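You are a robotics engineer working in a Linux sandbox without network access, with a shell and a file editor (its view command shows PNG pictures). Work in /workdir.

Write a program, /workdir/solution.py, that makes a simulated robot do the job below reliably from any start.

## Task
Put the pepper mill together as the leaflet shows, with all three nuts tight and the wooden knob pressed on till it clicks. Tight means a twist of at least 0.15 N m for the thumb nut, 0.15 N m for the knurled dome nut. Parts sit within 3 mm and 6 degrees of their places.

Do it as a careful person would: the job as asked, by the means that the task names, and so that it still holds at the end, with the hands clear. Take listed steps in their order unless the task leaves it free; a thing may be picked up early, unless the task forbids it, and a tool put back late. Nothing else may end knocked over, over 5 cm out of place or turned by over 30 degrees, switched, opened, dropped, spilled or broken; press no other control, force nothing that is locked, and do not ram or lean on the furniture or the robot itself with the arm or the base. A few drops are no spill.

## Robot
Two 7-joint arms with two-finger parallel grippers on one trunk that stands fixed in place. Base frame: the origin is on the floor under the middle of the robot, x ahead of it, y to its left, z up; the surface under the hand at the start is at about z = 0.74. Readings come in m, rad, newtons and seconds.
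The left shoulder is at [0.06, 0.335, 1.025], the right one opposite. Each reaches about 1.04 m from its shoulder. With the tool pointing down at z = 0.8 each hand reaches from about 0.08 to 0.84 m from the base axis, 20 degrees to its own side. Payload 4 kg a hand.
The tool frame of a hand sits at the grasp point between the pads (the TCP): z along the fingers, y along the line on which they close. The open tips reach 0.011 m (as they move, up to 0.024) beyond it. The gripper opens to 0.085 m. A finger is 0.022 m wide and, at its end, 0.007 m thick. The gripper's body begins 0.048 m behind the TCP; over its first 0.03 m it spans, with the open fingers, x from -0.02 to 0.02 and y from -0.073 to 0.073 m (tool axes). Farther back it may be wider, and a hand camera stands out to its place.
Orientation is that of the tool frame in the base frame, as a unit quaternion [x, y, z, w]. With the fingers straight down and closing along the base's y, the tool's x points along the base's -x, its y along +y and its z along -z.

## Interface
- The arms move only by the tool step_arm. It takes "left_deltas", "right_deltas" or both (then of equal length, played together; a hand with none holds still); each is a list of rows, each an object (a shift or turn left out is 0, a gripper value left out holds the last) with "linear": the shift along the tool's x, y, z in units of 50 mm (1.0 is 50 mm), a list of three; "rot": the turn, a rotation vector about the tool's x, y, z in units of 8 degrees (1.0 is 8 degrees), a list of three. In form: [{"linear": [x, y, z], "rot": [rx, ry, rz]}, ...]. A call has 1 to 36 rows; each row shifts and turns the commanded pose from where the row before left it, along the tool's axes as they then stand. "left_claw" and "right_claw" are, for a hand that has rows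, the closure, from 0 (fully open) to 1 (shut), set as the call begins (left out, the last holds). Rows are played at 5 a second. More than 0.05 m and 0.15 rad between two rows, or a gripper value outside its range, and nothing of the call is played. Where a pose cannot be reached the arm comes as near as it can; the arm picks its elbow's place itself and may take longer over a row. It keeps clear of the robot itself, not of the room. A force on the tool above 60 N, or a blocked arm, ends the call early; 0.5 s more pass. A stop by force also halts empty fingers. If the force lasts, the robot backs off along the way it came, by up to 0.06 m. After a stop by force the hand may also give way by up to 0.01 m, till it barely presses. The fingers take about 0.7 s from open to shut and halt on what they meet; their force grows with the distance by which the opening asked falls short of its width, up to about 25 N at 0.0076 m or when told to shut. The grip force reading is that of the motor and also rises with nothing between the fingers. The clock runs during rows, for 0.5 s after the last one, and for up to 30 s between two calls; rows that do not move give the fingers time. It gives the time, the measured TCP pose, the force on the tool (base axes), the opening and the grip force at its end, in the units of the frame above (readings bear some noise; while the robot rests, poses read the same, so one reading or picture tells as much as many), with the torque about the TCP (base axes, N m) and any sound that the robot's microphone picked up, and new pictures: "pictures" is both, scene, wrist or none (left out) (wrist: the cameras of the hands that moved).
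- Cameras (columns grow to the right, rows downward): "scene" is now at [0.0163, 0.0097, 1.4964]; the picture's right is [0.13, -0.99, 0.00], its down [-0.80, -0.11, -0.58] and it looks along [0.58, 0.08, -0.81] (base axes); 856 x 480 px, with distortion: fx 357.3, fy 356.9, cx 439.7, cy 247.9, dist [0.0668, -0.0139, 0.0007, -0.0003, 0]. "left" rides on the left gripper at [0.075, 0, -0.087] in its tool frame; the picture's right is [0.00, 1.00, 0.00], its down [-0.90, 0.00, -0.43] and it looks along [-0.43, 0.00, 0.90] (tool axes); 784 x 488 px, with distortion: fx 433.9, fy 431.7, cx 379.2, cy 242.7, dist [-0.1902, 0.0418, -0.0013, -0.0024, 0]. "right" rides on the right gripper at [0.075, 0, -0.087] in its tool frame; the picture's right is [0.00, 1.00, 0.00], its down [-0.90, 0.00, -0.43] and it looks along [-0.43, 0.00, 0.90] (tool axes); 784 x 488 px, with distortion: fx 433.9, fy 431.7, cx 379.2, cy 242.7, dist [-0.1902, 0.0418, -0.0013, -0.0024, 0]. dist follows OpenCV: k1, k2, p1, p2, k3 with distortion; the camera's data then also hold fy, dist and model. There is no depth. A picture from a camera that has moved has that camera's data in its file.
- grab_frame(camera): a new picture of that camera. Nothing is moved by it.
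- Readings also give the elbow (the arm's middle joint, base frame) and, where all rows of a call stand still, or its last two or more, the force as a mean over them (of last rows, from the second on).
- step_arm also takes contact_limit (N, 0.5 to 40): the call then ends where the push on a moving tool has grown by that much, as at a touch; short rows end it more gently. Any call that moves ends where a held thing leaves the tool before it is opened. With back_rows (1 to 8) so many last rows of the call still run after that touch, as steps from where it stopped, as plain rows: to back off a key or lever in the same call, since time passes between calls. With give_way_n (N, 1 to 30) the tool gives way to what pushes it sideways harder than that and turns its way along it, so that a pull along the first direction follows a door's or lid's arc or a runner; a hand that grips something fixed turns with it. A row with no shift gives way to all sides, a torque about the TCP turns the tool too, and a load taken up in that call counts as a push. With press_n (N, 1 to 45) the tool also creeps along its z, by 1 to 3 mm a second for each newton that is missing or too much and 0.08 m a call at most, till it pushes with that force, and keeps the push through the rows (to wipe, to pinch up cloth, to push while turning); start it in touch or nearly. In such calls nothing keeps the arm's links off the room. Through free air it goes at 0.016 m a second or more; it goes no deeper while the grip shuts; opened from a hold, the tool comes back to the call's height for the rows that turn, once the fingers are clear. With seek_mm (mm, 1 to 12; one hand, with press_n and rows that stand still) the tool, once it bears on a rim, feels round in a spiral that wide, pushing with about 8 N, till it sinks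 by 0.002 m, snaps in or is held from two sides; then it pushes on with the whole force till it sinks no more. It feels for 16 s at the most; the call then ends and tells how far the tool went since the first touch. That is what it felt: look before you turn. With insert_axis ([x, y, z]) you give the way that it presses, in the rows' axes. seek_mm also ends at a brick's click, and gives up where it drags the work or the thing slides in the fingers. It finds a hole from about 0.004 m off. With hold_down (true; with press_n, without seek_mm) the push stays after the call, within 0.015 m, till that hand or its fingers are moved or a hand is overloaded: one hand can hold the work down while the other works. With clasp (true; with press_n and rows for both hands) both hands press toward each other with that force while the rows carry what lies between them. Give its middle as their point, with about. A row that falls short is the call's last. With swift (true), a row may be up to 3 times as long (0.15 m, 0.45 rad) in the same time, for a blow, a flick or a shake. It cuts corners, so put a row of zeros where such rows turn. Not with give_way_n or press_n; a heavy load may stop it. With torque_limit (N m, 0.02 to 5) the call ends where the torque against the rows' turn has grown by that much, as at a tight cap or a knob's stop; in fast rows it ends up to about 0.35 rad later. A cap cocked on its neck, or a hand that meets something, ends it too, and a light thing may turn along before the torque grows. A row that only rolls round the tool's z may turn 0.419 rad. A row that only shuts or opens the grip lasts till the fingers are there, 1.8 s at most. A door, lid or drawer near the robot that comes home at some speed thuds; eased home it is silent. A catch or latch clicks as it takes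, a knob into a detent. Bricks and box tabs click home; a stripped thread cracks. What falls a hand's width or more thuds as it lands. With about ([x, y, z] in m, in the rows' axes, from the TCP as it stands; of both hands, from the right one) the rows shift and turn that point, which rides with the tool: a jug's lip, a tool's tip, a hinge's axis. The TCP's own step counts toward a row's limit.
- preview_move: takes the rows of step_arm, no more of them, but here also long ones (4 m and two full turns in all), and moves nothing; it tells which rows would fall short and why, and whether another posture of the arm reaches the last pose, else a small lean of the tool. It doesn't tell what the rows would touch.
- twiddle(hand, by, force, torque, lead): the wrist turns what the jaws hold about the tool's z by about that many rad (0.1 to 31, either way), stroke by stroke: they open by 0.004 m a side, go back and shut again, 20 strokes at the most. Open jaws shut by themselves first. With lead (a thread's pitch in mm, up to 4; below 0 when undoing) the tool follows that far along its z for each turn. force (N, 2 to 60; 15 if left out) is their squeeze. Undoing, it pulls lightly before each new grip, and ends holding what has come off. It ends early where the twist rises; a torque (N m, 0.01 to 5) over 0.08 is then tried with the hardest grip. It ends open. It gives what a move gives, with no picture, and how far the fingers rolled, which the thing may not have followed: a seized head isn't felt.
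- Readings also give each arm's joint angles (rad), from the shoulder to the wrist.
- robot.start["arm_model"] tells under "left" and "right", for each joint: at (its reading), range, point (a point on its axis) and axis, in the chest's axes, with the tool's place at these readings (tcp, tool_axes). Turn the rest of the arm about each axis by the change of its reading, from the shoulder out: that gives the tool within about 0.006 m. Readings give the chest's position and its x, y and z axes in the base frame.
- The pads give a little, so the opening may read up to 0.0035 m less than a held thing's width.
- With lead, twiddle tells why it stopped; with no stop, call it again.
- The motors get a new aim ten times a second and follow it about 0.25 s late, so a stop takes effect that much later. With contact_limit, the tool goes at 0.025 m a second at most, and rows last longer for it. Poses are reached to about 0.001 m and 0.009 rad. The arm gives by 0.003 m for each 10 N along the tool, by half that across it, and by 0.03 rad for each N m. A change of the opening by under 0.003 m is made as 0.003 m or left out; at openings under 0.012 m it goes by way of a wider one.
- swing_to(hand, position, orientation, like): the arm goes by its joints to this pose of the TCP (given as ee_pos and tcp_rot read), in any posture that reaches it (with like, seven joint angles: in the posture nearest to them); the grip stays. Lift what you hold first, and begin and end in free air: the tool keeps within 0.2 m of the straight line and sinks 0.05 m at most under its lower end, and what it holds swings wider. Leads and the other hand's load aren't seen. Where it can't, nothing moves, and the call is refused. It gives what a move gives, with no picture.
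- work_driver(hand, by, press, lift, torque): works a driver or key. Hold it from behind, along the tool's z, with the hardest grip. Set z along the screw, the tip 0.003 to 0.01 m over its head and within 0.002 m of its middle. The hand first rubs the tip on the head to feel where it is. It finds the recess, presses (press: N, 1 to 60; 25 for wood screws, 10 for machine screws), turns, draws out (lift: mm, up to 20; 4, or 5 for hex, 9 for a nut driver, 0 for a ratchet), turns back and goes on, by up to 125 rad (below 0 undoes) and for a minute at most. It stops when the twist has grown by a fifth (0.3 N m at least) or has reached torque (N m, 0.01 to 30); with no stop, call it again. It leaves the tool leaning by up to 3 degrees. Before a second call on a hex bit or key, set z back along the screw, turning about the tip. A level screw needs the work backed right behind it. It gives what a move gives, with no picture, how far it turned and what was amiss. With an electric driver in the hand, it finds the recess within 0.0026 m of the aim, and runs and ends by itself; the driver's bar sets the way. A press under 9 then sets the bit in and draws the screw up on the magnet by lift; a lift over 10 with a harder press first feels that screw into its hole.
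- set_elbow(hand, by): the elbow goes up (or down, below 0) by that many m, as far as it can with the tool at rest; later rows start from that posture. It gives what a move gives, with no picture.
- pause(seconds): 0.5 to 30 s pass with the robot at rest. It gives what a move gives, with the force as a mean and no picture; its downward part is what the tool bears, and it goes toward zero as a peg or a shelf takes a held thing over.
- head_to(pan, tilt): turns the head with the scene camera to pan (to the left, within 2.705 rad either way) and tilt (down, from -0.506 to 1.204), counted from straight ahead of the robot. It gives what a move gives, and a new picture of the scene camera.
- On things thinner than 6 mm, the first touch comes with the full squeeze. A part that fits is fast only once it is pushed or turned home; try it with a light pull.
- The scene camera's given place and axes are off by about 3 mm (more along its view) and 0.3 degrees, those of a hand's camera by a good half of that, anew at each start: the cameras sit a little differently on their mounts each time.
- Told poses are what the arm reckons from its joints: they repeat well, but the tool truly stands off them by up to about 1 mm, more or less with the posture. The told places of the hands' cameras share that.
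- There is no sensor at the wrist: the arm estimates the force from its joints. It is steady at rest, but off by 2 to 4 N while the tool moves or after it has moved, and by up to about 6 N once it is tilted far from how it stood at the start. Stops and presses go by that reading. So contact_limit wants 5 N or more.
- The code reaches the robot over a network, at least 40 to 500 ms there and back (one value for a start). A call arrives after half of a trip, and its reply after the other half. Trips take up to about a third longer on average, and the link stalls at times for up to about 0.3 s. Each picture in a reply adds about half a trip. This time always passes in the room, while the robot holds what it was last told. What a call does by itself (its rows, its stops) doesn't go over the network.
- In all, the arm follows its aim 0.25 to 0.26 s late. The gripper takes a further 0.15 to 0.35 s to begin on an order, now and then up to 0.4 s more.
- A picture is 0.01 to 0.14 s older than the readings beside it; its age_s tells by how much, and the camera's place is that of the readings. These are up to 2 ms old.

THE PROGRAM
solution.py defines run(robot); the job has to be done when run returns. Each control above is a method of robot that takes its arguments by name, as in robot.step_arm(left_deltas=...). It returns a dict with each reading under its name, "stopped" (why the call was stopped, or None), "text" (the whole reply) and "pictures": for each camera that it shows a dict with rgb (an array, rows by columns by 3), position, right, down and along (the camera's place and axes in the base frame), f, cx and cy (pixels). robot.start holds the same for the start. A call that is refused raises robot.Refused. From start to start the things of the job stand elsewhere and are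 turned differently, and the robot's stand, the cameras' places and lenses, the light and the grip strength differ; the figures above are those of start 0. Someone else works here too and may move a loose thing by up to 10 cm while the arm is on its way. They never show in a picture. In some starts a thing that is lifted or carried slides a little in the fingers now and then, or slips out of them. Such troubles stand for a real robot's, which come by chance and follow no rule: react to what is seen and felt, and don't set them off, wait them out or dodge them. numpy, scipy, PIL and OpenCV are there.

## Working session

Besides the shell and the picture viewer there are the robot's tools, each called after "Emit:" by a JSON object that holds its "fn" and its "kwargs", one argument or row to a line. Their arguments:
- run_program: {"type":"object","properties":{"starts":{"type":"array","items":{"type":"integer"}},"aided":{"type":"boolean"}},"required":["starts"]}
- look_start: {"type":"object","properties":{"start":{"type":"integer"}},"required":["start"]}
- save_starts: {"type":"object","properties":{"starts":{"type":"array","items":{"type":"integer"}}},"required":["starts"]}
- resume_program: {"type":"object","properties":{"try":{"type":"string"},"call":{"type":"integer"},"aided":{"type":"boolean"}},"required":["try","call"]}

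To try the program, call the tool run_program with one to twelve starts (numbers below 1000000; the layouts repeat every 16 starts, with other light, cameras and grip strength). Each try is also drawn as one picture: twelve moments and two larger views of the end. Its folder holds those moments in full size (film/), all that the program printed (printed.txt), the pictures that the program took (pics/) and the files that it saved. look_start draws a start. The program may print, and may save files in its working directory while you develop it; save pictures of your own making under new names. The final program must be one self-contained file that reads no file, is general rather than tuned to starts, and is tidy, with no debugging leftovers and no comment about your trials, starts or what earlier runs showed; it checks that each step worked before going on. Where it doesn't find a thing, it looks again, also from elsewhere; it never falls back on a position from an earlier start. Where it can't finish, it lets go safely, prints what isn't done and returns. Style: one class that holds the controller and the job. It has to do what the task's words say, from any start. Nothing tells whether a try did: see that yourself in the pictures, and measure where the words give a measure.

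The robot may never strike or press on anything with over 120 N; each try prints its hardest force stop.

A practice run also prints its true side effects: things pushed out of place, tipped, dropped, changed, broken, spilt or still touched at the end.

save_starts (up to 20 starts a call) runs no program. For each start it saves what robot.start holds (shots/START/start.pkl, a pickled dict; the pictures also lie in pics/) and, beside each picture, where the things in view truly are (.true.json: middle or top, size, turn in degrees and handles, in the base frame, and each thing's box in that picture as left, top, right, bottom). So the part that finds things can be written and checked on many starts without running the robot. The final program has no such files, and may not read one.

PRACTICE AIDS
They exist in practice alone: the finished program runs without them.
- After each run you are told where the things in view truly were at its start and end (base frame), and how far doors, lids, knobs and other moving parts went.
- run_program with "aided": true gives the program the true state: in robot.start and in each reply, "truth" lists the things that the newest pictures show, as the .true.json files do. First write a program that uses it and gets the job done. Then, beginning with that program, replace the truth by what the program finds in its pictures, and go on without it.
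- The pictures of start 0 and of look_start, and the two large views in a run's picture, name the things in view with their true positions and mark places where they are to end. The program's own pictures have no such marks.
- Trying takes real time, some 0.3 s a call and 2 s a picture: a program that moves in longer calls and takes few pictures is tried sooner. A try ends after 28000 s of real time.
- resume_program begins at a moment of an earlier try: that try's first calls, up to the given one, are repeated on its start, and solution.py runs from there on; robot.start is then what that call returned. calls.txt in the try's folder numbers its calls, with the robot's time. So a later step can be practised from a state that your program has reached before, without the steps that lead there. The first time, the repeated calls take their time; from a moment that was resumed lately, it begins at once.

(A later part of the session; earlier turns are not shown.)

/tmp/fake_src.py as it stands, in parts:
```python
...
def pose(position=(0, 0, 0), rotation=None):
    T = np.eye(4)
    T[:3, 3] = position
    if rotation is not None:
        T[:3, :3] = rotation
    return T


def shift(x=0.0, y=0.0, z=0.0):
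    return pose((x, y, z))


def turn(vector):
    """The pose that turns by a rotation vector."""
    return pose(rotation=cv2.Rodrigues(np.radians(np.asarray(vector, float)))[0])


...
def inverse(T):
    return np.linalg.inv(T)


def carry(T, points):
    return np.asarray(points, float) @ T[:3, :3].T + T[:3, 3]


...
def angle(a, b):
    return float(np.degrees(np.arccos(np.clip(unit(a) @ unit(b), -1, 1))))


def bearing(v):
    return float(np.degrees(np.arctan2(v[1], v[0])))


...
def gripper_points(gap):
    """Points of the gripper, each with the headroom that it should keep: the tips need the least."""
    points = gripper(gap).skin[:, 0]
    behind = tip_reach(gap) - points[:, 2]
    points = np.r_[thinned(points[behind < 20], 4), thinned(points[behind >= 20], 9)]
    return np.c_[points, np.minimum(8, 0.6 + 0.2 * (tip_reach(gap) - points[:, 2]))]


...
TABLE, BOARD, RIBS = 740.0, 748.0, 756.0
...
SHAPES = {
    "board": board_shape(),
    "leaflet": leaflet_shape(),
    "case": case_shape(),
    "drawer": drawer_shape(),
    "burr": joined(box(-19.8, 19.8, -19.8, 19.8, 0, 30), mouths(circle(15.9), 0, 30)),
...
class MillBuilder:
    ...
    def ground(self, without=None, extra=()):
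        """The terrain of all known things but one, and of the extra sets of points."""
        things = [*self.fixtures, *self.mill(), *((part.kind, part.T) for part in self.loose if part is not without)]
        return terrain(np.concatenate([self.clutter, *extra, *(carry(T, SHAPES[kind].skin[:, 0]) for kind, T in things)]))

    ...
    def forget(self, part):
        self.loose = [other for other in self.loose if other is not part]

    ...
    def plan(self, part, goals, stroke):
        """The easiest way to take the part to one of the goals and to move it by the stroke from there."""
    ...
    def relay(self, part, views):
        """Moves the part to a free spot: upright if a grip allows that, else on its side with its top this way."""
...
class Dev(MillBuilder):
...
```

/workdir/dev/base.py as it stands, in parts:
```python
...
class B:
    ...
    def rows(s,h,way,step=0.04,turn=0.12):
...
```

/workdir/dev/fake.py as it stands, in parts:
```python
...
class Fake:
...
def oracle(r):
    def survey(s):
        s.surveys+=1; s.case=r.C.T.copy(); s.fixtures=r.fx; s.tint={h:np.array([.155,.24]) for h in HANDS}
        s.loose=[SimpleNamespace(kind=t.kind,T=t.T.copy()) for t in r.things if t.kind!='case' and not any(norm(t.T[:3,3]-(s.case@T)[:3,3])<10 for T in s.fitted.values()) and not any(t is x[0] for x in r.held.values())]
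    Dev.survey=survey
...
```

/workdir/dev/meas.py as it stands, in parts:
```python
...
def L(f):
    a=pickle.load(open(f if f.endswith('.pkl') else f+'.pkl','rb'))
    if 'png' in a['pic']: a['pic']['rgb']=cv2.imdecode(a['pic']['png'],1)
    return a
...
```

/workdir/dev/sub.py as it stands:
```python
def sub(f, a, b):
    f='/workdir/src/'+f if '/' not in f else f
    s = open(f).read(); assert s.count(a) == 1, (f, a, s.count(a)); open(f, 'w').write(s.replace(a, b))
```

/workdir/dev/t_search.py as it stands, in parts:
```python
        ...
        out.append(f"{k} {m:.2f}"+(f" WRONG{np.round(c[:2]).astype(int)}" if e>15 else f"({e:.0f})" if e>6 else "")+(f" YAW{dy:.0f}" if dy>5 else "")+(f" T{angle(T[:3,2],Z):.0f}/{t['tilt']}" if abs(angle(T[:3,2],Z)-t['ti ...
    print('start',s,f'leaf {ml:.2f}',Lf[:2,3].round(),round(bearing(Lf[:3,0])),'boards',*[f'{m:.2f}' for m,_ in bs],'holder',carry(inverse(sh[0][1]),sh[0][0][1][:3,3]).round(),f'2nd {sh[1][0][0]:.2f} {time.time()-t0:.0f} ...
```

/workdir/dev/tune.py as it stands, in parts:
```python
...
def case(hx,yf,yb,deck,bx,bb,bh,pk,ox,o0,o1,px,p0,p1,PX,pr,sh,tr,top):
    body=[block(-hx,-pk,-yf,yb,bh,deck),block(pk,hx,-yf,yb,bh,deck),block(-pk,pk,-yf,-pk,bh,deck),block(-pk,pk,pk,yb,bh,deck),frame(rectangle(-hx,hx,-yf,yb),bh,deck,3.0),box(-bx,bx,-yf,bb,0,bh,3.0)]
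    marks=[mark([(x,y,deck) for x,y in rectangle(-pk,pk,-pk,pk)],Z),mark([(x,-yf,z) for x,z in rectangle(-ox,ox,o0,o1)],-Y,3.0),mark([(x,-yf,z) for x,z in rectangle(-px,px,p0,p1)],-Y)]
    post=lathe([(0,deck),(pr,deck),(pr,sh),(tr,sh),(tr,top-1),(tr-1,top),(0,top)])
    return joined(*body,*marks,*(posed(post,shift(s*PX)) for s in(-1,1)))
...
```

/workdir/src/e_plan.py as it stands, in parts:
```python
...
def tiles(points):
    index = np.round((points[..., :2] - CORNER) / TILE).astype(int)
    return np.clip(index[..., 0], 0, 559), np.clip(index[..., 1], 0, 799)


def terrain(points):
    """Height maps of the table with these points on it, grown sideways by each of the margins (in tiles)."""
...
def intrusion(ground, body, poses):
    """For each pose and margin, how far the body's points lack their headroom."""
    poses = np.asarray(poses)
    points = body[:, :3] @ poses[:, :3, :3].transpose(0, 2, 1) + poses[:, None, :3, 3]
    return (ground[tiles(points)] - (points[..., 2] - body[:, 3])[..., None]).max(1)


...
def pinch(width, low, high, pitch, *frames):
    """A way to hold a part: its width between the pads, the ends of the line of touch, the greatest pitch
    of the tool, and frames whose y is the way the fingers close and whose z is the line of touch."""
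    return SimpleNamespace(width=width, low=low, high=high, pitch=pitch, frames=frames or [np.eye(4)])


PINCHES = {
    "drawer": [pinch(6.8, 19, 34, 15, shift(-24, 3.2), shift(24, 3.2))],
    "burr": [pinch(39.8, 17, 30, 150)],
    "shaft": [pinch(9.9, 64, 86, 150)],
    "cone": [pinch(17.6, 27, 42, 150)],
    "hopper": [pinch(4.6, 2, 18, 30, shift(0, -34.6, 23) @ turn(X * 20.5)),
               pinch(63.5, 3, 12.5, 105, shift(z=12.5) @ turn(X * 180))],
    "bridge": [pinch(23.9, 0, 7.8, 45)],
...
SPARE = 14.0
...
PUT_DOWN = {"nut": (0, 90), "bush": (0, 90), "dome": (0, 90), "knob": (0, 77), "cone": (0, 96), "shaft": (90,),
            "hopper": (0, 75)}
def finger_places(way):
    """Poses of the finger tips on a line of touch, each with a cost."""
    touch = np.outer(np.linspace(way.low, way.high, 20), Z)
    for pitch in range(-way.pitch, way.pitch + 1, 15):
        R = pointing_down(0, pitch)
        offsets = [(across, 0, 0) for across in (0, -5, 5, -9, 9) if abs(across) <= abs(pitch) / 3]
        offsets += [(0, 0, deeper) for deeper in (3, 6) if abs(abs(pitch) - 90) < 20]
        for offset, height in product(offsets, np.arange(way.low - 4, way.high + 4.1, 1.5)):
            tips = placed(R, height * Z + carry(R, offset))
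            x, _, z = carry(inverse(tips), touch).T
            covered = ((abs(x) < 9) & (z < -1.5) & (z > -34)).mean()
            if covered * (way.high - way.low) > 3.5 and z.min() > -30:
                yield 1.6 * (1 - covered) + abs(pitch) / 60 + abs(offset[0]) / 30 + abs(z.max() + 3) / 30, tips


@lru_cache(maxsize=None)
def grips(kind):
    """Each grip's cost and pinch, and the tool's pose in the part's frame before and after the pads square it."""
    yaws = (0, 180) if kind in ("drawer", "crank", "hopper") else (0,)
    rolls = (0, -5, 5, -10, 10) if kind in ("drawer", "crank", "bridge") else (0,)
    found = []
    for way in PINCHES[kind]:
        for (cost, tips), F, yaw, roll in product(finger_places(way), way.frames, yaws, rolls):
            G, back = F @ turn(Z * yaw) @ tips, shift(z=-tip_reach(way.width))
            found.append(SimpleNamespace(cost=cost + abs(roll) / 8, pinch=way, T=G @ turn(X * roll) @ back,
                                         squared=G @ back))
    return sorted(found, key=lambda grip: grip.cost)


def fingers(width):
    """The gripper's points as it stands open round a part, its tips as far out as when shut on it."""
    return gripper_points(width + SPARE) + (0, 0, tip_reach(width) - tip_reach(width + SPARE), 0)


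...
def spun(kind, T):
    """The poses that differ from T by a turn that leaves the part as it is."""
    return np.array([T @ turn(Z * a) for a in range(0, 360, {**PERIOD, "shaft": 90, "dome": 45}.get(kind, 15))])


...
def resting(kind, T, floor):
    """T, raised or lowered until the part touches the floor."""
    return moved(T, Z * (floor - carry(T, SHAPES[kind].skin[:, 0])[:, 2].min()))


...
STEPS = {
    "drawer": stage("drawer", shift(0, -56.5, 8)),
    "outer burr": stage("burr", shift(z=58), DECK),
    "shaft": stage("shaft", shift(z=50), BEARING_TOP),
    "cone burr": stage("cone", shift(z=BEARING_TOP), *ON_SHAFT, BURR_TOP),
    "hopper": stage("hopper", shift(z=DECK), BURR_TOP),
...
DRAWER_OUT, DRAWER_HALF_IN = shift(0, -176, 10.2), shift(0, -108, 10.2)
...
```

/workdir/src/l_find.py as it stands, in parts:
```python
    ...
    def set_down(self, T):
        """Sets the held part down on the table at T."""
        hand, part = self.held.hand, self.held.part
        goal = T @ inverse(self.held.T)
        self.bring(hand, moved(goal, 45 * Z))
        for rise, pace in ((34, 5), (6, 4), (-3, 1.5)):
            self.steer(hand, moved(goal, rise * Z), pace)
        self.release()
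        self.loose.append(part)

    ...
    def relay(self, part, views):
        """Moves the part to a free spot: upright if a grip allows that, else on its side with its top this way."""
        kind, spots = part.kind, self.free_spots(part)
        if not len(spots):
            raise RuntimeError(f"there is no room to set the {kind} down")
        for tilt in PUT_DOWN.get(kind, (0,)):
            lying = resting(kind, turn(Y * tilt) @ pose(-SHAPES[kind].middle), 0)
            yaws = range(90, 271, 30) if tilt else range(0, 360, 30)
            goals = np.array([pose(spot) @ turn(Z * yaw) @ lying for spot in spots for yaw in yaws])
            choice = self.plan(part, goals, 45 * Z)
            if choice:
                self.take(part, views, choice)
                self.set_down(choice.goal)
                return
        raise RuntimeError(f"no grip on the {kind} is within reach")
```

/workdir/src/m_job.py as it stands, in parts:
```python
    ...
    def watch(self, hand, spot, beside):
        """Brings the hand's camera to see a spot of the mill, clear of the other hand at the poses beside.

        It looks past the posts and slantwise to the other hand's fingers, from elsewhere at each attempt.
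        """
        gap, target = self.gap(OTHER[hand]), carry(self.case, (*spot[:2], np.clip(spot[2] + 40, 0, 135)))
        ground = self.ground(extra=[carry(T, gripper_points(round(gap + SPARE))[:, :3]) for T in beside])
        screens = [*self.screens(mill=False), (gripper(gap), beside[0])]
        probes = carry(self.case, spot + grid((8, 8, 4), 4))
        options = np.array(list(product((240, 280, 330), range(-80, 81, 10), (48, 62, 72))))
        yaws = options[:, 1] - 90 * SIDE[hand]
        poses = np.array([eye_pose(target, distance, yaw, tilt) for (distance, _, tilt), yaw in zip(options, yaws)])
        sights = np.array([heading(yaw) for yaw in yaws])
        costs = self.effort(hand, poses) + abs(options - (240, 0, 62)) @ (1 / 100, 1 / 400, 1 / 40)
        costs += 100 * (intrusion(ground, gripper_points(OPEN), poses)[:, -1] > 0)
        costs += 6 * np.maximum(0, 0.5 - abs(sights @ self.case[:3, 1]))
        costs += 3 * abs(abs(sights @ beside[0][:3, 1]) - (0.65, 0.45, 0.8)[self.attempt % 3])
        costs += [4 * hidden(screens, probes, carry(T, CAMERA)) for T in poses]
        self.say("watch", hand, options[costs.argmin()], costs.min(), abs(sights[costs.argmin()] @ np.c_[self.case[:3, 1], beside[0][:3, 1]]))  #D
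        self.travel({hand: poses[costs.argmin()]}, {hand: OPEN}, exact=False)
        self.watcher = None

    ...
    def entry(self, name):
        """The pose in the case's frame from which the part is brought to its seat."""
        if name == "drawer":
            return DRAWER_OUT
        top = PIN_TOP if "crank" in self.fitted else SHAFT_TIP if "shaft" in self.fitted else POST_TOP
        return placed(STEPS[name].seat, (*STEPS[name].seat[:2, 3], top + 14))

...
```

```bash
cd /workdir; cat /tmp/f1.txt /tmp/f2.txt | grep -E '===|# watch' | awk '/===/{printf "\n%s: ",$3;next}{printf "%s ", substr($3,1,1) $4 "," $5 "," $6 $7 $8 $9 $10}' | cut -c1-520; echo; grep -A12 "layout 1$" /tmp/f1.txt | grep plan
```

```text
0: r[280,40,72]1.22[0.50.5] r[280,40,62]1.09[0.50.8] r[240,-30,72]0.75[0.60.6] r[240,-30,72]0.70[0.60.6] r[240,-30,62]0.66[0.60.6] r[240,-20,62]0.67[0.50.8] l[240,-30,72]1.32[0.60.6] l[240,-30,72]0.83[0.60.6] r[280,-30,62]1.10[0.60.6] l[240,-30,72]1.20[0.60.6] r[280,-30,62]0.62[0.60.6] l[240,-30,62]0.28[0.60.6] l[240,-30,62]0.50[0.60.6] l[240,-30,62]0.66[0.60.6] r[240,-20,62]1.15[0.50.5] r[240,-30,62]0.26[0.60.6] 
1: r[330,0,48]2.54[0.40.4] l[240,-20,72]0.51[0.70.7] l[240,-20,62]0.18[0.70.7] r[280,-20,62]0.58[0.70.7] l[240,-20,62]0.18[0.70.7] r[240,-80,72]0.57[1.0.7] l[240,-10,72]1.29[0.60.6] r[240,-30,72]1.04[0.80.6] r[280,-30,62]0.55[0.80.6] l[240,-10,72]1.08[0.60.6] l[280,-20,62]0.58[0.70.7] l[240,-20,62]0.29[0.70.7] l[240,-10,62]0.51[0.60.6] l[240,-20,62]0.66[0.70.7] l[240,-10,72]0.92[0.60.6] l[240,-10,62]0.30[0.60.6] 
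2: r[240,40,62]0.33[0.60.6] r[280,40,62]1.03[0.60.8] r[240,-30,62]0.45[0.60.6] r[240,-30,62]0.52[0.60.6] r[240,-30,62]0.37[0.60.6] r[240,30,62]1.00[0.40.6] l[240,-30,62]1.48[0.60.6] l[240,-30,62]1.28[0.60.6] r[280,-30,62]0.80[0.60.6] r[240,-30,62]1.76[0.60.1] l[280,40,62]1.39[0.60.6] l[240,-30,62]0.41[0.60.6] l[240,-30,62]0.62[0.60.6] l[240,-30,62]0.78[0.60.6] l[240,-30,62]1.05[0.60.6] l[240,-30,62]0.97[0.60.6] 
3: r[240,30,62]0.13[0.70.7] r[240,40,72]0.45[0.80.6] r[240,30,62]0.13[0.70.7] r[240,30,62]0.13[0.70.7] r[240,30,62]0.13[0.70.7] r[240,30,62]0.75[0.70.4] l[240,20,62]1.26[0.50.5] l[240,30,62]1.09[0.70.5] r[280,30,62]0.78[0.70.7] l[240,30,72]1.75[0.70.2] l[280,30,62]0.59[0.70.7] l[240,30,62]0.33[0.70.7] l[240,20,62]0.52[0.50.5] l[240,30,62]0.65[0.70.7] l[240,20,62]1.38[0.50.2] r[240,30,62]0.13[0.70.7] 
4: r[240,40,62]0.16[0.60.6] r[240,40,72]0.76[0.60.8] l[240,-30,62]0.48[0.50.5] r[240,-30,72]0.86[0.50.5] r[240,-30,62]0.72[0.50.5] r[240,30,72]2.28[0.50.2] l[240,-30,62]1.24[0.50.5] r[240,-30,62]1.56[0.50.5] r[280,-30,62]1.13[0.50.5] l[240,-30,62]1.17[0.50.5] r[280,-30,62]0.88[0.50.5] l[240,40,62]0.43[0.60.6] l[240,-30,62]0.60[0.50.5] l[240,40,72]0.77[0.60.6] l[240,40,72]0.93[0.60.6] l[240,-30,62]0.60[0.50.5] 
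5: r[330,-20,72]1.65[0.50.5] r[280,-20,62]1.10[0.50.9] r[240,-30,62]0.20[0.60.6] r[240,-30,62]0.25[0.60.6] r[240,-30,62]0.13[0.60.6] r[280,-30,62]1.24[0.60.4] l[240,-20,62]1.25[0.50.5] l[240,40,72]0.96[0.50.7] r[280,-30,62]0.56[0.60.6] r[240,-30,62]1.18[0.60.4] l[280,-20,62]0.92[0.50.5] l[240,-20,62]0.50[0.50.5] l[240,-20,62]0.61[0.50.5] l[240,-20,62]0.82[0.50.5] l[240,-20,62]0.66[0.50.5] l[240,-20,62]0.50[0.50.5] 
6: r[240,40,62]0.24[0.60.6] l[240,-40,72]0.90[0.70.7] l[240,-30,62]1.21[0.50.5] r[240,-30,62]0.39[0.50.5] r[240,-40,62]0.38[0.70.7] r[330,-20,72]2.08[0.40.6] l[240,30,62]1.70[0.50.5] l[330,40,62]2.36[0.60.4] l[280,40,62]1.21[0.60.6] l[240,30,62]1.79[0.50.5] l[280,30,62]1.51[0.50.5] l[240,80,72]1.42[1.1.] l[240,30,62]1.12[0.50.5] l[240,30,62]1.44[0.50.5] l[240,30,62]1.49[0.50.5] l[240,30,62]1.32[0.50.5] 
7: r[330,-80,62]2.04[0.90.9] r[280,-10,72]0.92[0.70.7] l[240,-10,62]0.12[0.70.7] r[280,-10,62]0.52[0.70.7] r[240,-10,62]0.08[0.70.5] r[240,0,62]1.37[0.50.2] l[240,0,72]1.21[0.50.5] l[240,-20,72]1.04[0.80.6] r[280,-20,62]0.55[0.80.6] r[240,-30,62]1.31[0.90.3] l[280,-10,62]0.52[0.70.7] l[240,-10,62]0.23[0.70.7] l[240,0,62]0.42[0.50.5] l[240,-10,62]0.60[0.70.7] l[240,0,62]0.85[0.50.5] l[240,0,62]0.32[0.50.5] 
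8: r[240,-30,72]0.82[0.50.5] r[280,-40,72]1.26[0.60.8] r[240,-30,62]0.53[0.50.5] r[240,-30,62]0.54[0.50.5] r[240,-30,62]0.25[0.50.7] r[330,-40,62]1.25[0.60.6] l[240,40,72]0.51[0.60.6] l[240,30,72]0.60[0.50.7] r[280,-40,62]0.89[0.60.6] l[240,30,72]0.55[0.50.7] r[280,-40,62]0.62[0.60.6] l[240,30,62]0.72[0.50.9] l[240,30,72]0.50[0.50.7] l[240,40,62]0.15[0.60.6] r[240,-30,62]0.79[0.50.5] l[240,30,62]0.25[0.50.7] 
9: r[240,40,62]0.16[0.70.7] r[240,40,72]0.63[0.70.7] r[240,30,62]0.55[0.50.5] r[240,30,62]0.50[0.50.5] r[240,30,62]0.64[0.50.5] r[280,20,72]3.01[0.40.1] l[240,30,62]1.29[0.50.5] l[240,30,72]0.85[0.50.5] r[280,-30,62]1.28[0.50.5] l[240,30,72]1.14[0.50.5] l[280,30,62]0.84[0.50.5] l[240,30,62]0.44[0.50.5] l[240,30,62]0.54[0.50.5] l[240,30,62]0.76[0.50.5] l[240,30,62]0.81[0.50.5] l[240,30,62]0.63[0.50.5] 
10: r[240,40,62]0.28[0.60.6] r[280,30,62]1.12[0.50.9] r[240,-30,62]1.07[0.50.5] r[240,-30,72]1.20[0.50.5] r[240,-30,62]0.89[0.50.5] r[330,-20,72]2.49[0.30.5] l[240,40,72]0.64[0.60.6] l[240,40,72]0.42[0.60.6] r[280,-30,62]1.27[0.50.5] l[240,40,72]0.77[0.60.6] r[280,-30,62]0.98[0.50.5] l[240,40,62]0.25[0.60.6] r[280,-70,72]2.42[0.90.9] l[240,40,62]0.14[0.60.6] l[240,40,72]0.37[0.60.6] r[240,-30,62]0.63[0.50.5] 
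11: r[280,30,62]0.61[0.70.7] l[280,20,62]0.99[0.60.8] r[240,20,62]0.32[0.60.6] r[240,20,62]0.32[0.60.6] r[240,-40,62]0.77[0.40.7] r[240,20,62]0.43[0.60.5] l[240,20,72]1.32[0.60.6] r[240,20,62]1.44[0.60.3] r[280,20,62]1.41[0.60.6] l[240,20,62]1.24[0.60.3] l[280,30,62]0.67[0.70.7] l[240,20,62]0.32[0.60.6] l[240,20,62]0.54[0.60.6] l[240,20,62]0.70[0.60.6] l[240,20,72]0.95[0.60.6] l[240,30,62]0.86[0.70.5] 
12: r[240,40,62]0.12[0.60.6] r[240,50,72]0.45[0.80.6] r[240,40,62]0.39[0.60.6] r[240,40,62]0.32[0.60.6] r[240,40,62]0.51[0.60.6] r[240,40,62]1.23[0.60.4] l[240,-30,62]1.27[0.50.5] l[240,-30,72]1.15[0.50.5] r[280,30,62]0.94[0.50.5] l[330,30,62]2.12[0.50.5] l[280,-30,62]0.93[0.50.5] l[240,-40,62]0.32[0.60.6] l[240,-40,62]0.48[0.60.6] l[240,-40,62]0.64[0.60.6] l[240,-40,62]0.16[0.60.6] r[240,40,62]0.20[0.60.6] 
13: r[240,30,62]0.21[0.70.7] l[280,20,62]1.00[0.60.8] r[240,30,62]0.21[0.70.7] r[240,30,62]0.21[0.70.7] r[240,30,62]0.21[0.70.7] r[240,30,62]0.08[0.70.7] l[240,20,72]1.32[0.60.6] l[240,30,62]1.18[0.70.5] r[280,20,62]0.72[0.60.6] l[240,20,72]1.11[0.60.6] l[280,20,62]0.72[0.60.6] l[240,20,62]0.32[0.60.6] l[240,20,62]0.54[0.60.6] l[240,20,62]0.70[0.60.6] l[240,20,72]0.95[0.60.6] l[240,20,62]0.36[0.60.6] 
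14: r[280,50,62]0.72[0.70.7] r[240,50,72]0.83[0.70.8] r[240,-20,62]0.76[0.50.5] r[240,-30,72]0.77[0.60.6] r[240,-20,62]0.69[0.50.5] r[240,-20,62]0.21[0.50.7] l[240,-30,62]0.30[0.60.6] r[240,-20,62]1.66[0.50.2] r[280,-20,62]1.10[0.50.5] l[240,-30,72]1.08[0.60.6] r[280,-30,62]0.76[0.60.6] l[240,-30,62]0.14[0.60.6] l[240,-30,62]0.46[0.60.6] l[240,-30,62]0.62[0.60.6] l[240,-30,72]0.81[0.60.6] l[240,-30,62]0.14[0.60.6] 
15: r[240,40,62]0.20[0.70.7] r[240,40,72]0.86[0.70.7] r[240,30,62]1.14[0.50.5] r[240,30,62]1.02[0.50.5] r[240,-30,62]1.12[0.50.5] r[240,30,62]2.06[0.50.3] l[240,30,62]0.76[0.50.5] r[240,-30,62]1.80[0.50.5] r[280,-30,62]1.51[0.50.5] l[240,30,72]1.07[0.50.5] r[280,-40,62]1.21[0.60.6] l[240,30,62]0.39[0.50.5] l[240,30,62]0.50[0.50.5] l[240,30,62]0.71[0.50.5] l[240,30,62]0.39[0.50.5] l[240,30,62]0.43[0.50.5] 

   # plan drawer left 0.28 [488.5 288.1 789.6] lean 0 yaw 160 grip [24.   3.2 41.6] goal [ 404.4 -121.2  791.8] lean 0 yaw 114
```

```bash
cd /workdir; cat > /tmp/e.py <<'EOF'
from sub import sub
sub('m_job.py','''        ground = self.ground(extra=[carry(T, gripper_points(round(gap + SPARE))[:, :3]) for T in beside])
''','''        ground = self.ground(extra=[carry(T, gripper_points(round(gap + SPARE))[:, :3]) + 50 * Z for T in beside])
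''')
EOF
dev/py /tmp/e.py; cat > dev/drops.py <<'EOF'
"""drops.py seed kinds: can the planner get dropped parts to their seats?"""
from fake import *
rng=np.random.default_rng(int(sys.argv[1])); kinds=sys.argv[2].split(',')
REST={'drawer':(0,),'burr':(0,90),'shaft':(90,),'cone':(0,96,180),'hopper':(0,75,180),'bridge':(0,),'nut':(0,70,180),'bush':(0,70,180),'collar':(0,),'crank':(0,),'dome':(0,90,150),'knob':(0,77,180)}
class Null: write=flush=lambda *a:0
for kind in kinds:
  for tilt in REST[kind]:
    res=[]; t0=time.time()
    for trial in range(int(os.environ.get('N',8))):
        r=Fake(int(rng.integers(16))); r.log=Null(); d=Dev(r); oracle(r); d.survey()
        name=[n for n,s in STEPS.items() if s.kind==kind][0]
        for n in list(STEPS)[:list(STEPS).index(name)]:
            d.fitted[n]=STEPS[n].seat; d.forget([p for p in d.loose if p.kind==STEPS[n].kind][0])
        part=[p for p in d.loose if p.kind==kind][0]; g=d.ground(part)
        while 1:
            xy=part.T[:2,3]+rng.random()*(d.case-part.T)[:2,3]+rng.normal(0,70,2)
            T=resting(kind,shift(*xy)@turn(Z*rng.uniform(0,360))@turn(Y*tilt)@pose(-SHAPES[kind].middle),TABLE)
            if g[tiles(carry(T,SHAPES[kind].skin[:,0]))][:,0].max()<=TABLE: break
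        part.T=T; start=f"{carry(T,SHAPES[kind].middle)[:2].round()} case {carry(inverse(d.case),carry(T,SHAPES[kind].middle))[:2].round()} axis {bearing(T[:3,2]):.0f}"
        d.take=lambda *a:None; d.set_down=lambda T:setattr(part,'T',T)
        ends=(DRAWER_OUT,DRAWER_HALF_IN) if name=='drawer' else (STEPS[name].seat,d.entry(name)); goal,other=d.case@ends; out='loop'
        for k in range(4):
            c=d.plan(part,spun(kind,goal),(other-goal)[:3,3])
            if c: out=f'{k}:{c.cost:.0f}'; break
            try: d.relay(part,None)
            except RuntimeError as e: out=f'FAIL{k}({start})'; break
        res.append(out)
    print(kind,tilt,*res,f'{time.time()-t0:.0f}s',flush=True)
EOF
export OMP_NUM_THREADS=1 OPENBLAS_NUM_THREADS=1; (timeout 560 dev/py drops.py 1 hopper,shaft,burr,drawer,bridge,collar,crank > /tmp/f1.txt 2>&1 &  timeout 560 dev/py drops.py 2 cone,nut,knob,dome,bush > /tmp/f2.txt 2>&1; wait); cat /tmp/f1.txt /tmp/f2.txt | cut -c1-330
```

```text
hopper 0 0:2 0:2 0:2 0:2 0:1 0:2 0:1 0:2 15s
hopper 75 0:2 0:2 0:3 0:2 0:2 0:2 0:4 0:3 22s
hopper 180 1:2 1:2 1:2 FAIL0([705. -48.] case [-13. 121.] axis -95) 1:2 1:2 1:3 1:2 69s
shaft 90 FAIL0([688.  43.] case [ 19. 111.] axis 115) FAIL0([599. 121.] case [-100.   23.] axis 6) 0:5 0:5 0:5 0:6 FAIL0([560. 125.] case [-106.    8.] axis -42) 0:5 7s
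burr 0 0:2 0:1 0:1 0:3 0:2 0:1 0:1 0:3 2s
burr 90 0:5 FAIL0([670.  59.] case [-110.   36.] axis -165) 0:4 0:9 0:5 FAIL0([618.  91.] case [-83. 109.] axis 0) 0:10 FAIL0([521. 125.] case [-98. -30.] axis -173) 10s
drawer 0 0:0 0:0 0:0 0:0 0:0 0:1 0:0 0:0 2s
bridge 0 FAIL0([623. -96.] case [ 40. 100.] axis 0) 0:3 0:2 0:2 0:2 FAIL0([ 854. -428.] case [317. 332.] axis 0) 0:3 FAIL0([490.  -5.] case [ 10. -95.] axis 0) 4s
collar 0 0:2 0:2 0:3 0:2 0:1 0:1 FAIL0([658.  34.] case [33. 92.] axis 0) 0:2 5s
crank 0 0:4 0:4 0:2 0:1 0:4 FAIL0([549. -57.] case [122. -19.] axis 0) 0:2 0:3 5s
cone 0 0:1 0:1 0:1 0:1 0:1 0:1 0:1 0:1 10s
cone 96 0:5 1:4 1:4 0:7 0:4 0:5 1:4 FAIL0([573.  60.] case [  1. -93.] axis 103) 29s
cone 180 1:5 1:5 1:6 1:5 1:4 1:4 1:7 1:5 54s
nut 0 0:0 0:0 0:4 0:1 0:1 0:1 0:1 0:1 3s
nut 70 0:5 FAIL0([644. 140.] case [-34.  98.] axis -67) 0:4 FAIL0([532. -23.] case [139. -45.] axis 88) 0:3 0:5 0:2 0:3 13s
nut 180 FAIL0([367.  62.] case [ -40. -260.] axis -12) FAIL0([681. -88.] case [106. 111.] axis -18) FAIL0([705. -30.] case [ 47. 134.] axis -172) FAIL0([ 539. -131.] case [95. 26.] axis -112) FAIL0([ 423. -182.] case [  79. -237.] axis 9) FAIL0([ 431. -197.] case [ 103. -179.] axis 158) FAIL0([ 457. -337.] case [ 242. -213.] axi
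knob 0 0:1 0:0 0:0 0:0 0:1 0:1 0:1 0:0 2s
knob 77 0:2 0:2 0:3 FAIL0([591.  57.] case [-89. -41.] axis 16) 0:5 0:3 0:2 0:2 10s
knob 180 FAIL0([559. -73.] case [ 88. -39.] axis -160) FAIL0([685. 187.] case [-71. 107.] axis 145) 1:2 1:2 1:2 1:4 1:2 1:2 27s
dome 0 0:2 0:1 0:2 0:2 0:1 0:2 0:2 0:6 4s
dome 90 0:5 0:3 0:6 0:6 0:4 FAIL0([677.  29.] case [41. 90.] axis 147) 0:3 FAIL0([ 536. -125.] case [90. 22.] axis -156) 8s
dome 150 1:4 1:6 loop FAIL0([661.  32.] case [ 75. 100.] axis 162) 1:4 FAIL0([ 765. -292.] case [196. 285.] axis -21) FAIL0([629. -94.] case [121.  27.] axis 99) 1:4 16s
bush 0 0:3 0:1 0:2 0:2 0:1 0:2 0:1 0:1 6s
bush 70 0:6 0:5 0:3 0:5 0:4 0:3 0:3 0:7 9s
bush 180 FAIL0([ 583. -101.] case [168.  14.] axis 92) FAIL0([530.  71.] case [ -10. -136.] axis -180) FAIL0([621. -95.] case [131.  96.] axis -50) FAIL0([ 519. -164.] case [143. -58.] axis -27) FAIL0([ 493. -206.] case [230. -72.] axis 68) FAIL0([ 541. -110.] case [  84. -100.] axis 135) FAIL0([ 468. -151.] case [223. -98.] axi
```

```bash
cd /workdir; cat > /tmp/n.py <<'EOF'
from lib import *
g=terrain(np.array([[100,0,741.]]))
for kind in('nut','bush','dome'):
    T=resting(kind,shift(480,200)@turn(Y*180),TABLE); L=resting(kind,shift(480,200)@turn(Z*90)@turn(Y*90),TABLE); rows=[]
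    for gr in grips(kind):
        P=T@gr.T; lean=angle(P[:3,2],-Z); Q=L@gr.T; Q2=L@turn(Z*180)@gr.T
        if lean<70: rows.append((round(lean),round(gr.cost,2),intrusion(g,fingers(gr.pinch.width),[P])[0,0].round(1),intrusion(g,fingers(gr.pinch.width),[Q])[0,0].round(1),round(angle(Q[:3,2],-Z))))
    print(kind,len(grips(kind)),[tuple(map(float,r)) for r in sorted(rows,key=lambda r:max(r[2],r[3]))[:5]])
EOF
dev/py /tmp/n.py
```

```text
nut 412 [(60.0, 3.23, 0.6, -1.6, 30.0), (45.0, 3.47, 1.7, -0.3, 45.0), (60.0, 2.96, 2.1, -1.6, 30.0), (45.0, 3.05, 1.8, 2.6, 45.0), (45.0, 3.33, 0.3, 2.6, 45.0)]
bush 383 [(60.0, 3.05, 1.9, -0.9, 30.0), (45.0, 3.36, 2.9, 0.4, 45.0), (45.0, 2.86, 3.1, 3.3, 45.0), (45.0, 3.14, 1.6, 3.3, 45.0), (45.0, 3.49, 0.1, 3.3, 45.0)]
dome 487 [(45.0, 3.42, -3.0, -2.5, 45.0), (60.0, 2.93, -2.6, -2.3, 30.0), (60.0, 3.2, -4.1, -2.3, 30.0), (60.0, 3.38, -5.6, -2.3, 30.0), (45.0, 3.14, -1.5, -2.5, 45.0)]
```

```bash
cd /workdir; cat > /tmp/e.py <<'EOF'
from sub import sub
sub('l_find.py','''turn(Y * tilt) @ pose(-SHAPES[kind].middle), 0)''','''turn(Y * tilt) @ pose(-SHAPES[kind].middle), 3)''')
sub('l_find.py','''((34, 5), (6, 4), (-3, 1.5))''','''((34, 5), (5, 4), (-5, 1.5))''')
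s=open('/workdir/dev/drops.py').read()
s=s.replace("setattr(part,'T',T)","setattr(part,'T',resting(kind,T,TABLE))").replace("[:,0].max()<=TABLE: break","[:,0].max()<=TABLE and abs(carry(inverse(d.case),T[:3,3])[:2]).max()>115: break")
open('/workdir/dev/drops.py','w').write(s)
EOF
dev/py /tmp/e.py; export OMP_NUM_THREADS=1 OPENBLAS_NUM_THREADS=1; (timeout 560 dev/py drops.py 3 bush,shaft,burr > /tmp/f1.txt 2>&1 &  timeout 560 dev/py drops.py 4 nut,dome > /tmp/f2.txt 2>&1; wait); cat /tmp/f1.txt /tmp/f2.txt | cut -c1-330
```

```text
bush 0 0:1 0:1 0:1 0:1 0:2 0:1 0:1 0:1 5s
bush 70 0:7 0:5 0:3 0:4 0:4 0:5 0:4 0:3 8s
bush 180 FAIL0([ 704. -120.] case [ 59. 117.] axis -98) FAIL0([592. -75.] case [141.  21.] axis 25) FAIL0([570. 114.] case [-151.   -3.] axis 98) FAIL0([644. -67.] case [131.  72.] axis -34) FAIL0([695. -59.] case [125.  58.] axis -147) FAIL0([650. -92.] case [153. -16.] axis 138) FAIL0([ 560. -143.] case [166. -25.] axis 31) FA
shaft 90 0:6 0:5 0:6 0:5 FAIL0([607. 197.] case [-186.   39.] axis -169) FAIL0([555. 234.] case [-118.  -22.] axis -6) FAIL0([640. -21.] case [85. 67.] axis 34) 0:6 9s
burr 0 0:1 0:1 0:2 0:1 0:1 0:1 0:1 0:1 2s
burr 90 0:5 0:5 0:5 0:5 0:5 0:4 FAIL0([798. 478.] case [-417.  132.] axis 31) 0:6 9s
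nut 0 0:1 0:0 0:1 0:1 0:0 0:0 0:1 0:1 2s
nut 70 0:3 0:3 0:3 0:4 0:3 0:4 0:3 0:4 10s
nut 180 1:4 FAIL0([657. 133.] case [  0. 145.] axis 13) 1:4 1:4 1:4 1:4 FAIL0([ 658. -114.] case [133.  90.] axis 156) 1:5 21s
dome 0 0:1 0:1 0:1 0:2 0:1 0:1 0:2 0:3 2s
dome 90 0:4 0:8 0:3 0:3 0:4 1:3 0:4 0:9 6s
dome 150 1:3 FAIL0([664. -20.] case [136.  87.] axis 39) FAIL0([ 554. -105.] case [120.  49.] axis 71) FAIL0([710. -61.] case [  1. 126.] axis -60) 1:3 1:8 1:3 1:4 12s
```

```bash
cd /workdir; cat > /tmp/e.py <<'EOF'
from sub import sub
s=open('/workdir/src/e_plan.py').read()
s=s.replace(', 150)]',', 180)]').replace('[pinch(9.9, 64, 86, 180)]','[pinch(9.9, 64, 86, 135), pinch(9.9, 25, 50, 105)]').replace('pinch(63.5, 3, 12.5, 105','pinch(63.5, 3, 12.5, 105')
open('/workdir/src/e_plan.py','w').write(s)
sub('e_plan.py','''            covered = ((abs(x) < 9) & (z < -1.5) & (z > -34)).mean()
            if covered * (way.high - way.low) > 3.5 and z.min() > -30:
                yield 1.6 * (1 - covered) + abs(pitch) / 60 + abs(offset[0]) / 30 + abs(z.max() + 3) / 30, tips
''','''            covered = ((abs(x) < 9) & (z < -1.5) & (z > -34)).mean()
            length = covered * (way.high - way.low)
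            if length > 2.4 and z.min() > -30:
                cost = 1.6 * (1 - covered) + 3 * (length < 3.5) + abs(z.max() + 3) / 30
                yield cost + abs(pitch) / 60 + abs(offset[0]) / 30, tips
''')
sub('e_plan.py','''    for way in PINCHES[kind]:
''','''    for rank, way in enumerate(PINCHES[kind]):
''')
sub('e_plan.py','cost=cost + abs(roll) / 8, pinch=way, T=G @ turn(X * roll) @ back,\n                                         squared=G @ back))','cost=cost + abs(roll) / 8 + 4 * rank, pinch=way,\n                                         T=G @ turn(X * roll) @ back, squared=G @ back))')
sub('l_find.py','''        for tilt in PUT_DOWN.get(kind, (0,)):
''','''        for tilt in (*PUT_DOWN.get(kind, (0,)), angle(part.T[:3, 2], Z)):
''')
sub('l_find.py','upright if a grip allows that, else on its side with its top this way.','upright if a grip allows that, else on its side, else as it lies.')
sub('l_find.py','yaws = range(90, 271, 30) if tilt else range(0, 360, 30)','yaws = range(90, 271, 30) if tilt > 30 else range(0, 360, 30)')
EOF
dev/py /tmp/e.py; export OMP_NUM_THREADS=1 OPENBLAS_NUM_THREADS=1; (timeout 560 dev/py drops.py 3 bush,shaft,burr > /tmp/f1.txt 2>&1 &  timeout 560 dev/py drops.py 4 nut,dome > /tmp/f2.txt 2>&1; wait); cat /tmp/f1.txt /tmp/f2.txt | cut -c1-330
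```

```text
bush 0 0:1 0:1 0:1 0:1 0:2 0:1 0:1 0:1 7s
bush 70 0:7 0:5 0:3 0:4 0:4 0:5 0:4 0:3 10s
bush 180 loop loop loop loop loop loop loop loop 163s
shaft 90 0:6 0:5 0:6 0:5 FAIL0([607. 197.] case [-186.   39.] axis -169) 1:4 FAIL0([640. -21.] case [85. 67.] axis 34) 0:6 14s
burr 0 0:1 0:1 0:2 0:1 0:1 0:1 0:1 0:1 2s
burr 90 0:5 0:5 0:5 0:5 0:5 0:4 1:4 0:6 9s
nut 0 0:1 0:0 0:1 0:1 0:0 0:0 0:1 0:1 3s
nut 70 0:3 0:3 0:3 0:4 0:3 0:4 0:3 0:4 14s
nut 180 1:4 2:4 1:4 1:4 1:4 1:4 1:4 1:5 46s
dome 0 0:1 0:1 0:1 0:2 0:1 0:1 0:2 0:3 3s
dome 90 0:4 0:8 0:3 0:3 0:4 0:12 0:4 0:9 6s
dome 150 1:3 2:4 1:6 2:4 1:3 1:8 1:3 1:4 24s
```

```bash
cd /workdir; cat > /tmp/n.py <<'EOF'
from lib import *
g=terrain(np.array([[100,0,741.]]))
for kind in('bush',):
    T=resting(kind,shift(480,200)@turn(Y*180),TABLE); L=resting(kind,shift(480,200)@turn(Z*90)@turn(Y*90),TABLE+3); rows=[]
    for gr in grips(kind):
        P=T@gr.T; lean=angle(P[:3,2],-Z); Q=min([L@turn(Z*a)@gr.T for a in (0,180)],key=lambda Q:Q[2,2])
        if 20<lean<70: rows.append((round(lean),round(gr.cost,2),intrusion(g,fingers(gr.pinch.width),[P])[0,0].round(1),intrusion(g,fingers(gr.pinch.width),[Q])[0,0].round(1),round(angle(Q[:3,2],-Z))))
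    print(kind,len(grips(kind)),[tuple(map(float,r)) for r in sorted(rows,key=lambda r:max(r[2],r[3]))[:8]])
EOF
dev/py /tmp/n.py
```

```text
bush 550 [(30.0, 6.82, 0.2, -0.0, 60.0), (45.0, 3.49, 0.1, 0.3, 45.0), (45.0, 3.49, 0.1, 0.3, 45.0), (45.0, 6.77, -1.4, 0.3, 45.0), (45.0, 6.77, -1.4, 0.3, 45.0), (60.0, 6.39, 0.4, -3.9, 30.0), (45.0, 6.64, 1.4, -2.6, 45.0), (45.0, 6.64, 1.4, -2.6, 45.0)]
```

```bash
cd /workdir; sed -i 's/pose(-SHAPES\[kind\].middle), 3)/pose(-SHAPES[kind].middle), 4)/; s/((34, 5), (5, 4), (-5, 1.5))/((34, 5), (4, 4), (-6, 1.5))/' src/l_find.py; export OMP_NUM_THREADS=1 OPENBLAS_NUM_THREADS=1; (N=4 timeout 560 dev/py drops.py 3 bush > /tmp/f1.txt 2>&1 ; dev/py fake.py blind 1,5,7 >> /tmp/f1.txt 2>&1 ) &  timeout 570 dev/py fake.py oracle 11 "{'drop':'hopper','tilt':180}" > /tmp/f2.txt 2>&1; wait; cat /tmp/f1.txt /tmp/f2.txt | grep -E '^bush|===|!!|TROUBLE|Error|Not done|wall|line |^case|^drawer' | grep -v '#' | cut -c1-260
```

```text
bush 0 0:1 0:1 0:1 0:1 2s
bush 70 0:4 0:3 0:4 0:3 6s
bush 180 2:6 1:8 2:9 1:4 27s
=== layout 1
   !! 1 right reach roll play<travel<park<study<inspect<find {'right': [439.0, -320.0, 1108.0]} [('r', 0, [439.0, -320.0, 1108.0], 545, 86, 2)] 2 [('r', 1, [439.0, -320.0, 1108.0], 545, 86, 2)] -> {'right': ([353.0, -495.0, 1042.0], 253)}
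wall 19 cpu 19 calls 330 done 13
case [ 0. -0.  0.] | drawer [  0.  -56.5  10.2] | burr [ 0.1  0.  58. ] | shaft [ 0.  0. 50.] | cone [-0.  0. 64.] | hopper [ 0. -0. 75.] | bridge [ -0.  -0. 115.] | bush [  0.  -0. 115.] | collar [  0.    0.  131.8] | crank [  0.    0.  139.8] | nut [-50.   -
=== layout 5
wall 18 cpu 37 calls 338 done 13
case [-0. -0.  0.] | drawer [ -0.1 -56.5   9.7] | burr [ 0.  0. 58.] | shaft [ 0.  0. 50.] | cone [-0. -0. 64.] | hopper [-0. -0. 75.] | bridge [ -0.   0. 115.] | bush [  0.  -0. 115.] | collar [ -0.    0.  131.8] | crank [  0.    0.  139.8] | nut [ 50.   -0. 
=== layout 7
   !! 3 right reach roll play<travel<study<inspect<clear_lane<assemble {'right': [447.0, -310.0, 1084.0]} [('r', 0, [447.0, -310.0, 1084.0], 534, 82, 4)] 2 [('r', 1, [447.0, -310.0, 1084.0], 534, 82, 4)] -> {'right': ([403.0, -25.0, 840.0], 45)}
   !! 96 UNGUARDED play<travel<bring<fit<assemble<persist {'left': [687.0, 207.0, 836.0]} [] 0 [] -> {'left': ([610.0, 77.0, 952.0], 305)}
96 TROUBLE cone burr force
wall 16 cpu 53 calls 344 done 13
case [0. 0. 0.] | drawer [  0.  -56.5  10.2] | burr [-0.2 -0.  58. ] | shaft [ 0.  0. 50.] | cone [ 0. -0. 64.] | hopper [ 0.  0. 75.] | bridge [  0.   0. 115.] | bush [  0.  -0. 115.] | collar [  0.    0.  131.8] | crank [  0.    0.  139.8] | nut [-50.   -0. 
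=== layout 11
181 TROUBLE hopper left the tool
   !! 203 UNGUARDED play<set_fingers<take<relay<fetch<assemble {'right': [405.0, 372.0, 781.0]} [] 0 [] -> {'right': ([405.0, 372.0, 781.0], 262)}
wall 310 cpu 309 calls 566 done 13
case [0. 0. 0.] | drawer [ -0.6 -56.8   9.3] | burr [ 0.3  0.1 58. ] | shaft [-0.9  0.1 50. ] | cone [ 0.2  0.4 64. ] | hopper [ 0.1  0.2 75. ] | bridge [ -0.    0.1 115. ] | bush [ -0.2   0.1 115. ] | collar [ -0.1   0.1 131.8] | crank [ -0.1   0.5 139.8] | n
```

```bash
cd /workdir; ls; wc -l src/*.py; cat dev/build.sh
```

```text
dev
pics
runs
shots
solution.py
src
start0
   258 src/a_geometry.py
   219 src/b_parts.py
   208 src/c_vision.py
   309 src/d_search.py
   202 src/e_plan.py
   221 src/k_control.py
   279 src/l_find.py
   436 src/m_job.py
     2 src/z_run.py
  2134 total
#!/bin/bash
# usage: build.sh [checkpoint.pkl] -> dev solution with recorder;  build.sh final -> clean solution
cd /workdir
if [ "$1" = final ]; then cat src/[a-z]_*.py | grep -v '#D$' > solution.py
else
cat src/[a-y]_*.py dev/rec.py > solution.py
if [ -n "$1" ]; then n=$(basename $1 .pkl | cut -d_ -f2); echo "_CK={'n':int('$n'),'vars':_pickle.loads(__import__('base64').b64decode('$(base64 -w0 $1)'))}" >> solution.py; else echo "_CK=None" >> solution.py; fi
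echo "_LIMIT=${LIMIT:-9000}" >> solution.py; cat dev/trace.py >> solution.py
fi
python3 -c "import ast;ast.parse(open('solution.py').read())"; wc -l solution.py; date
```

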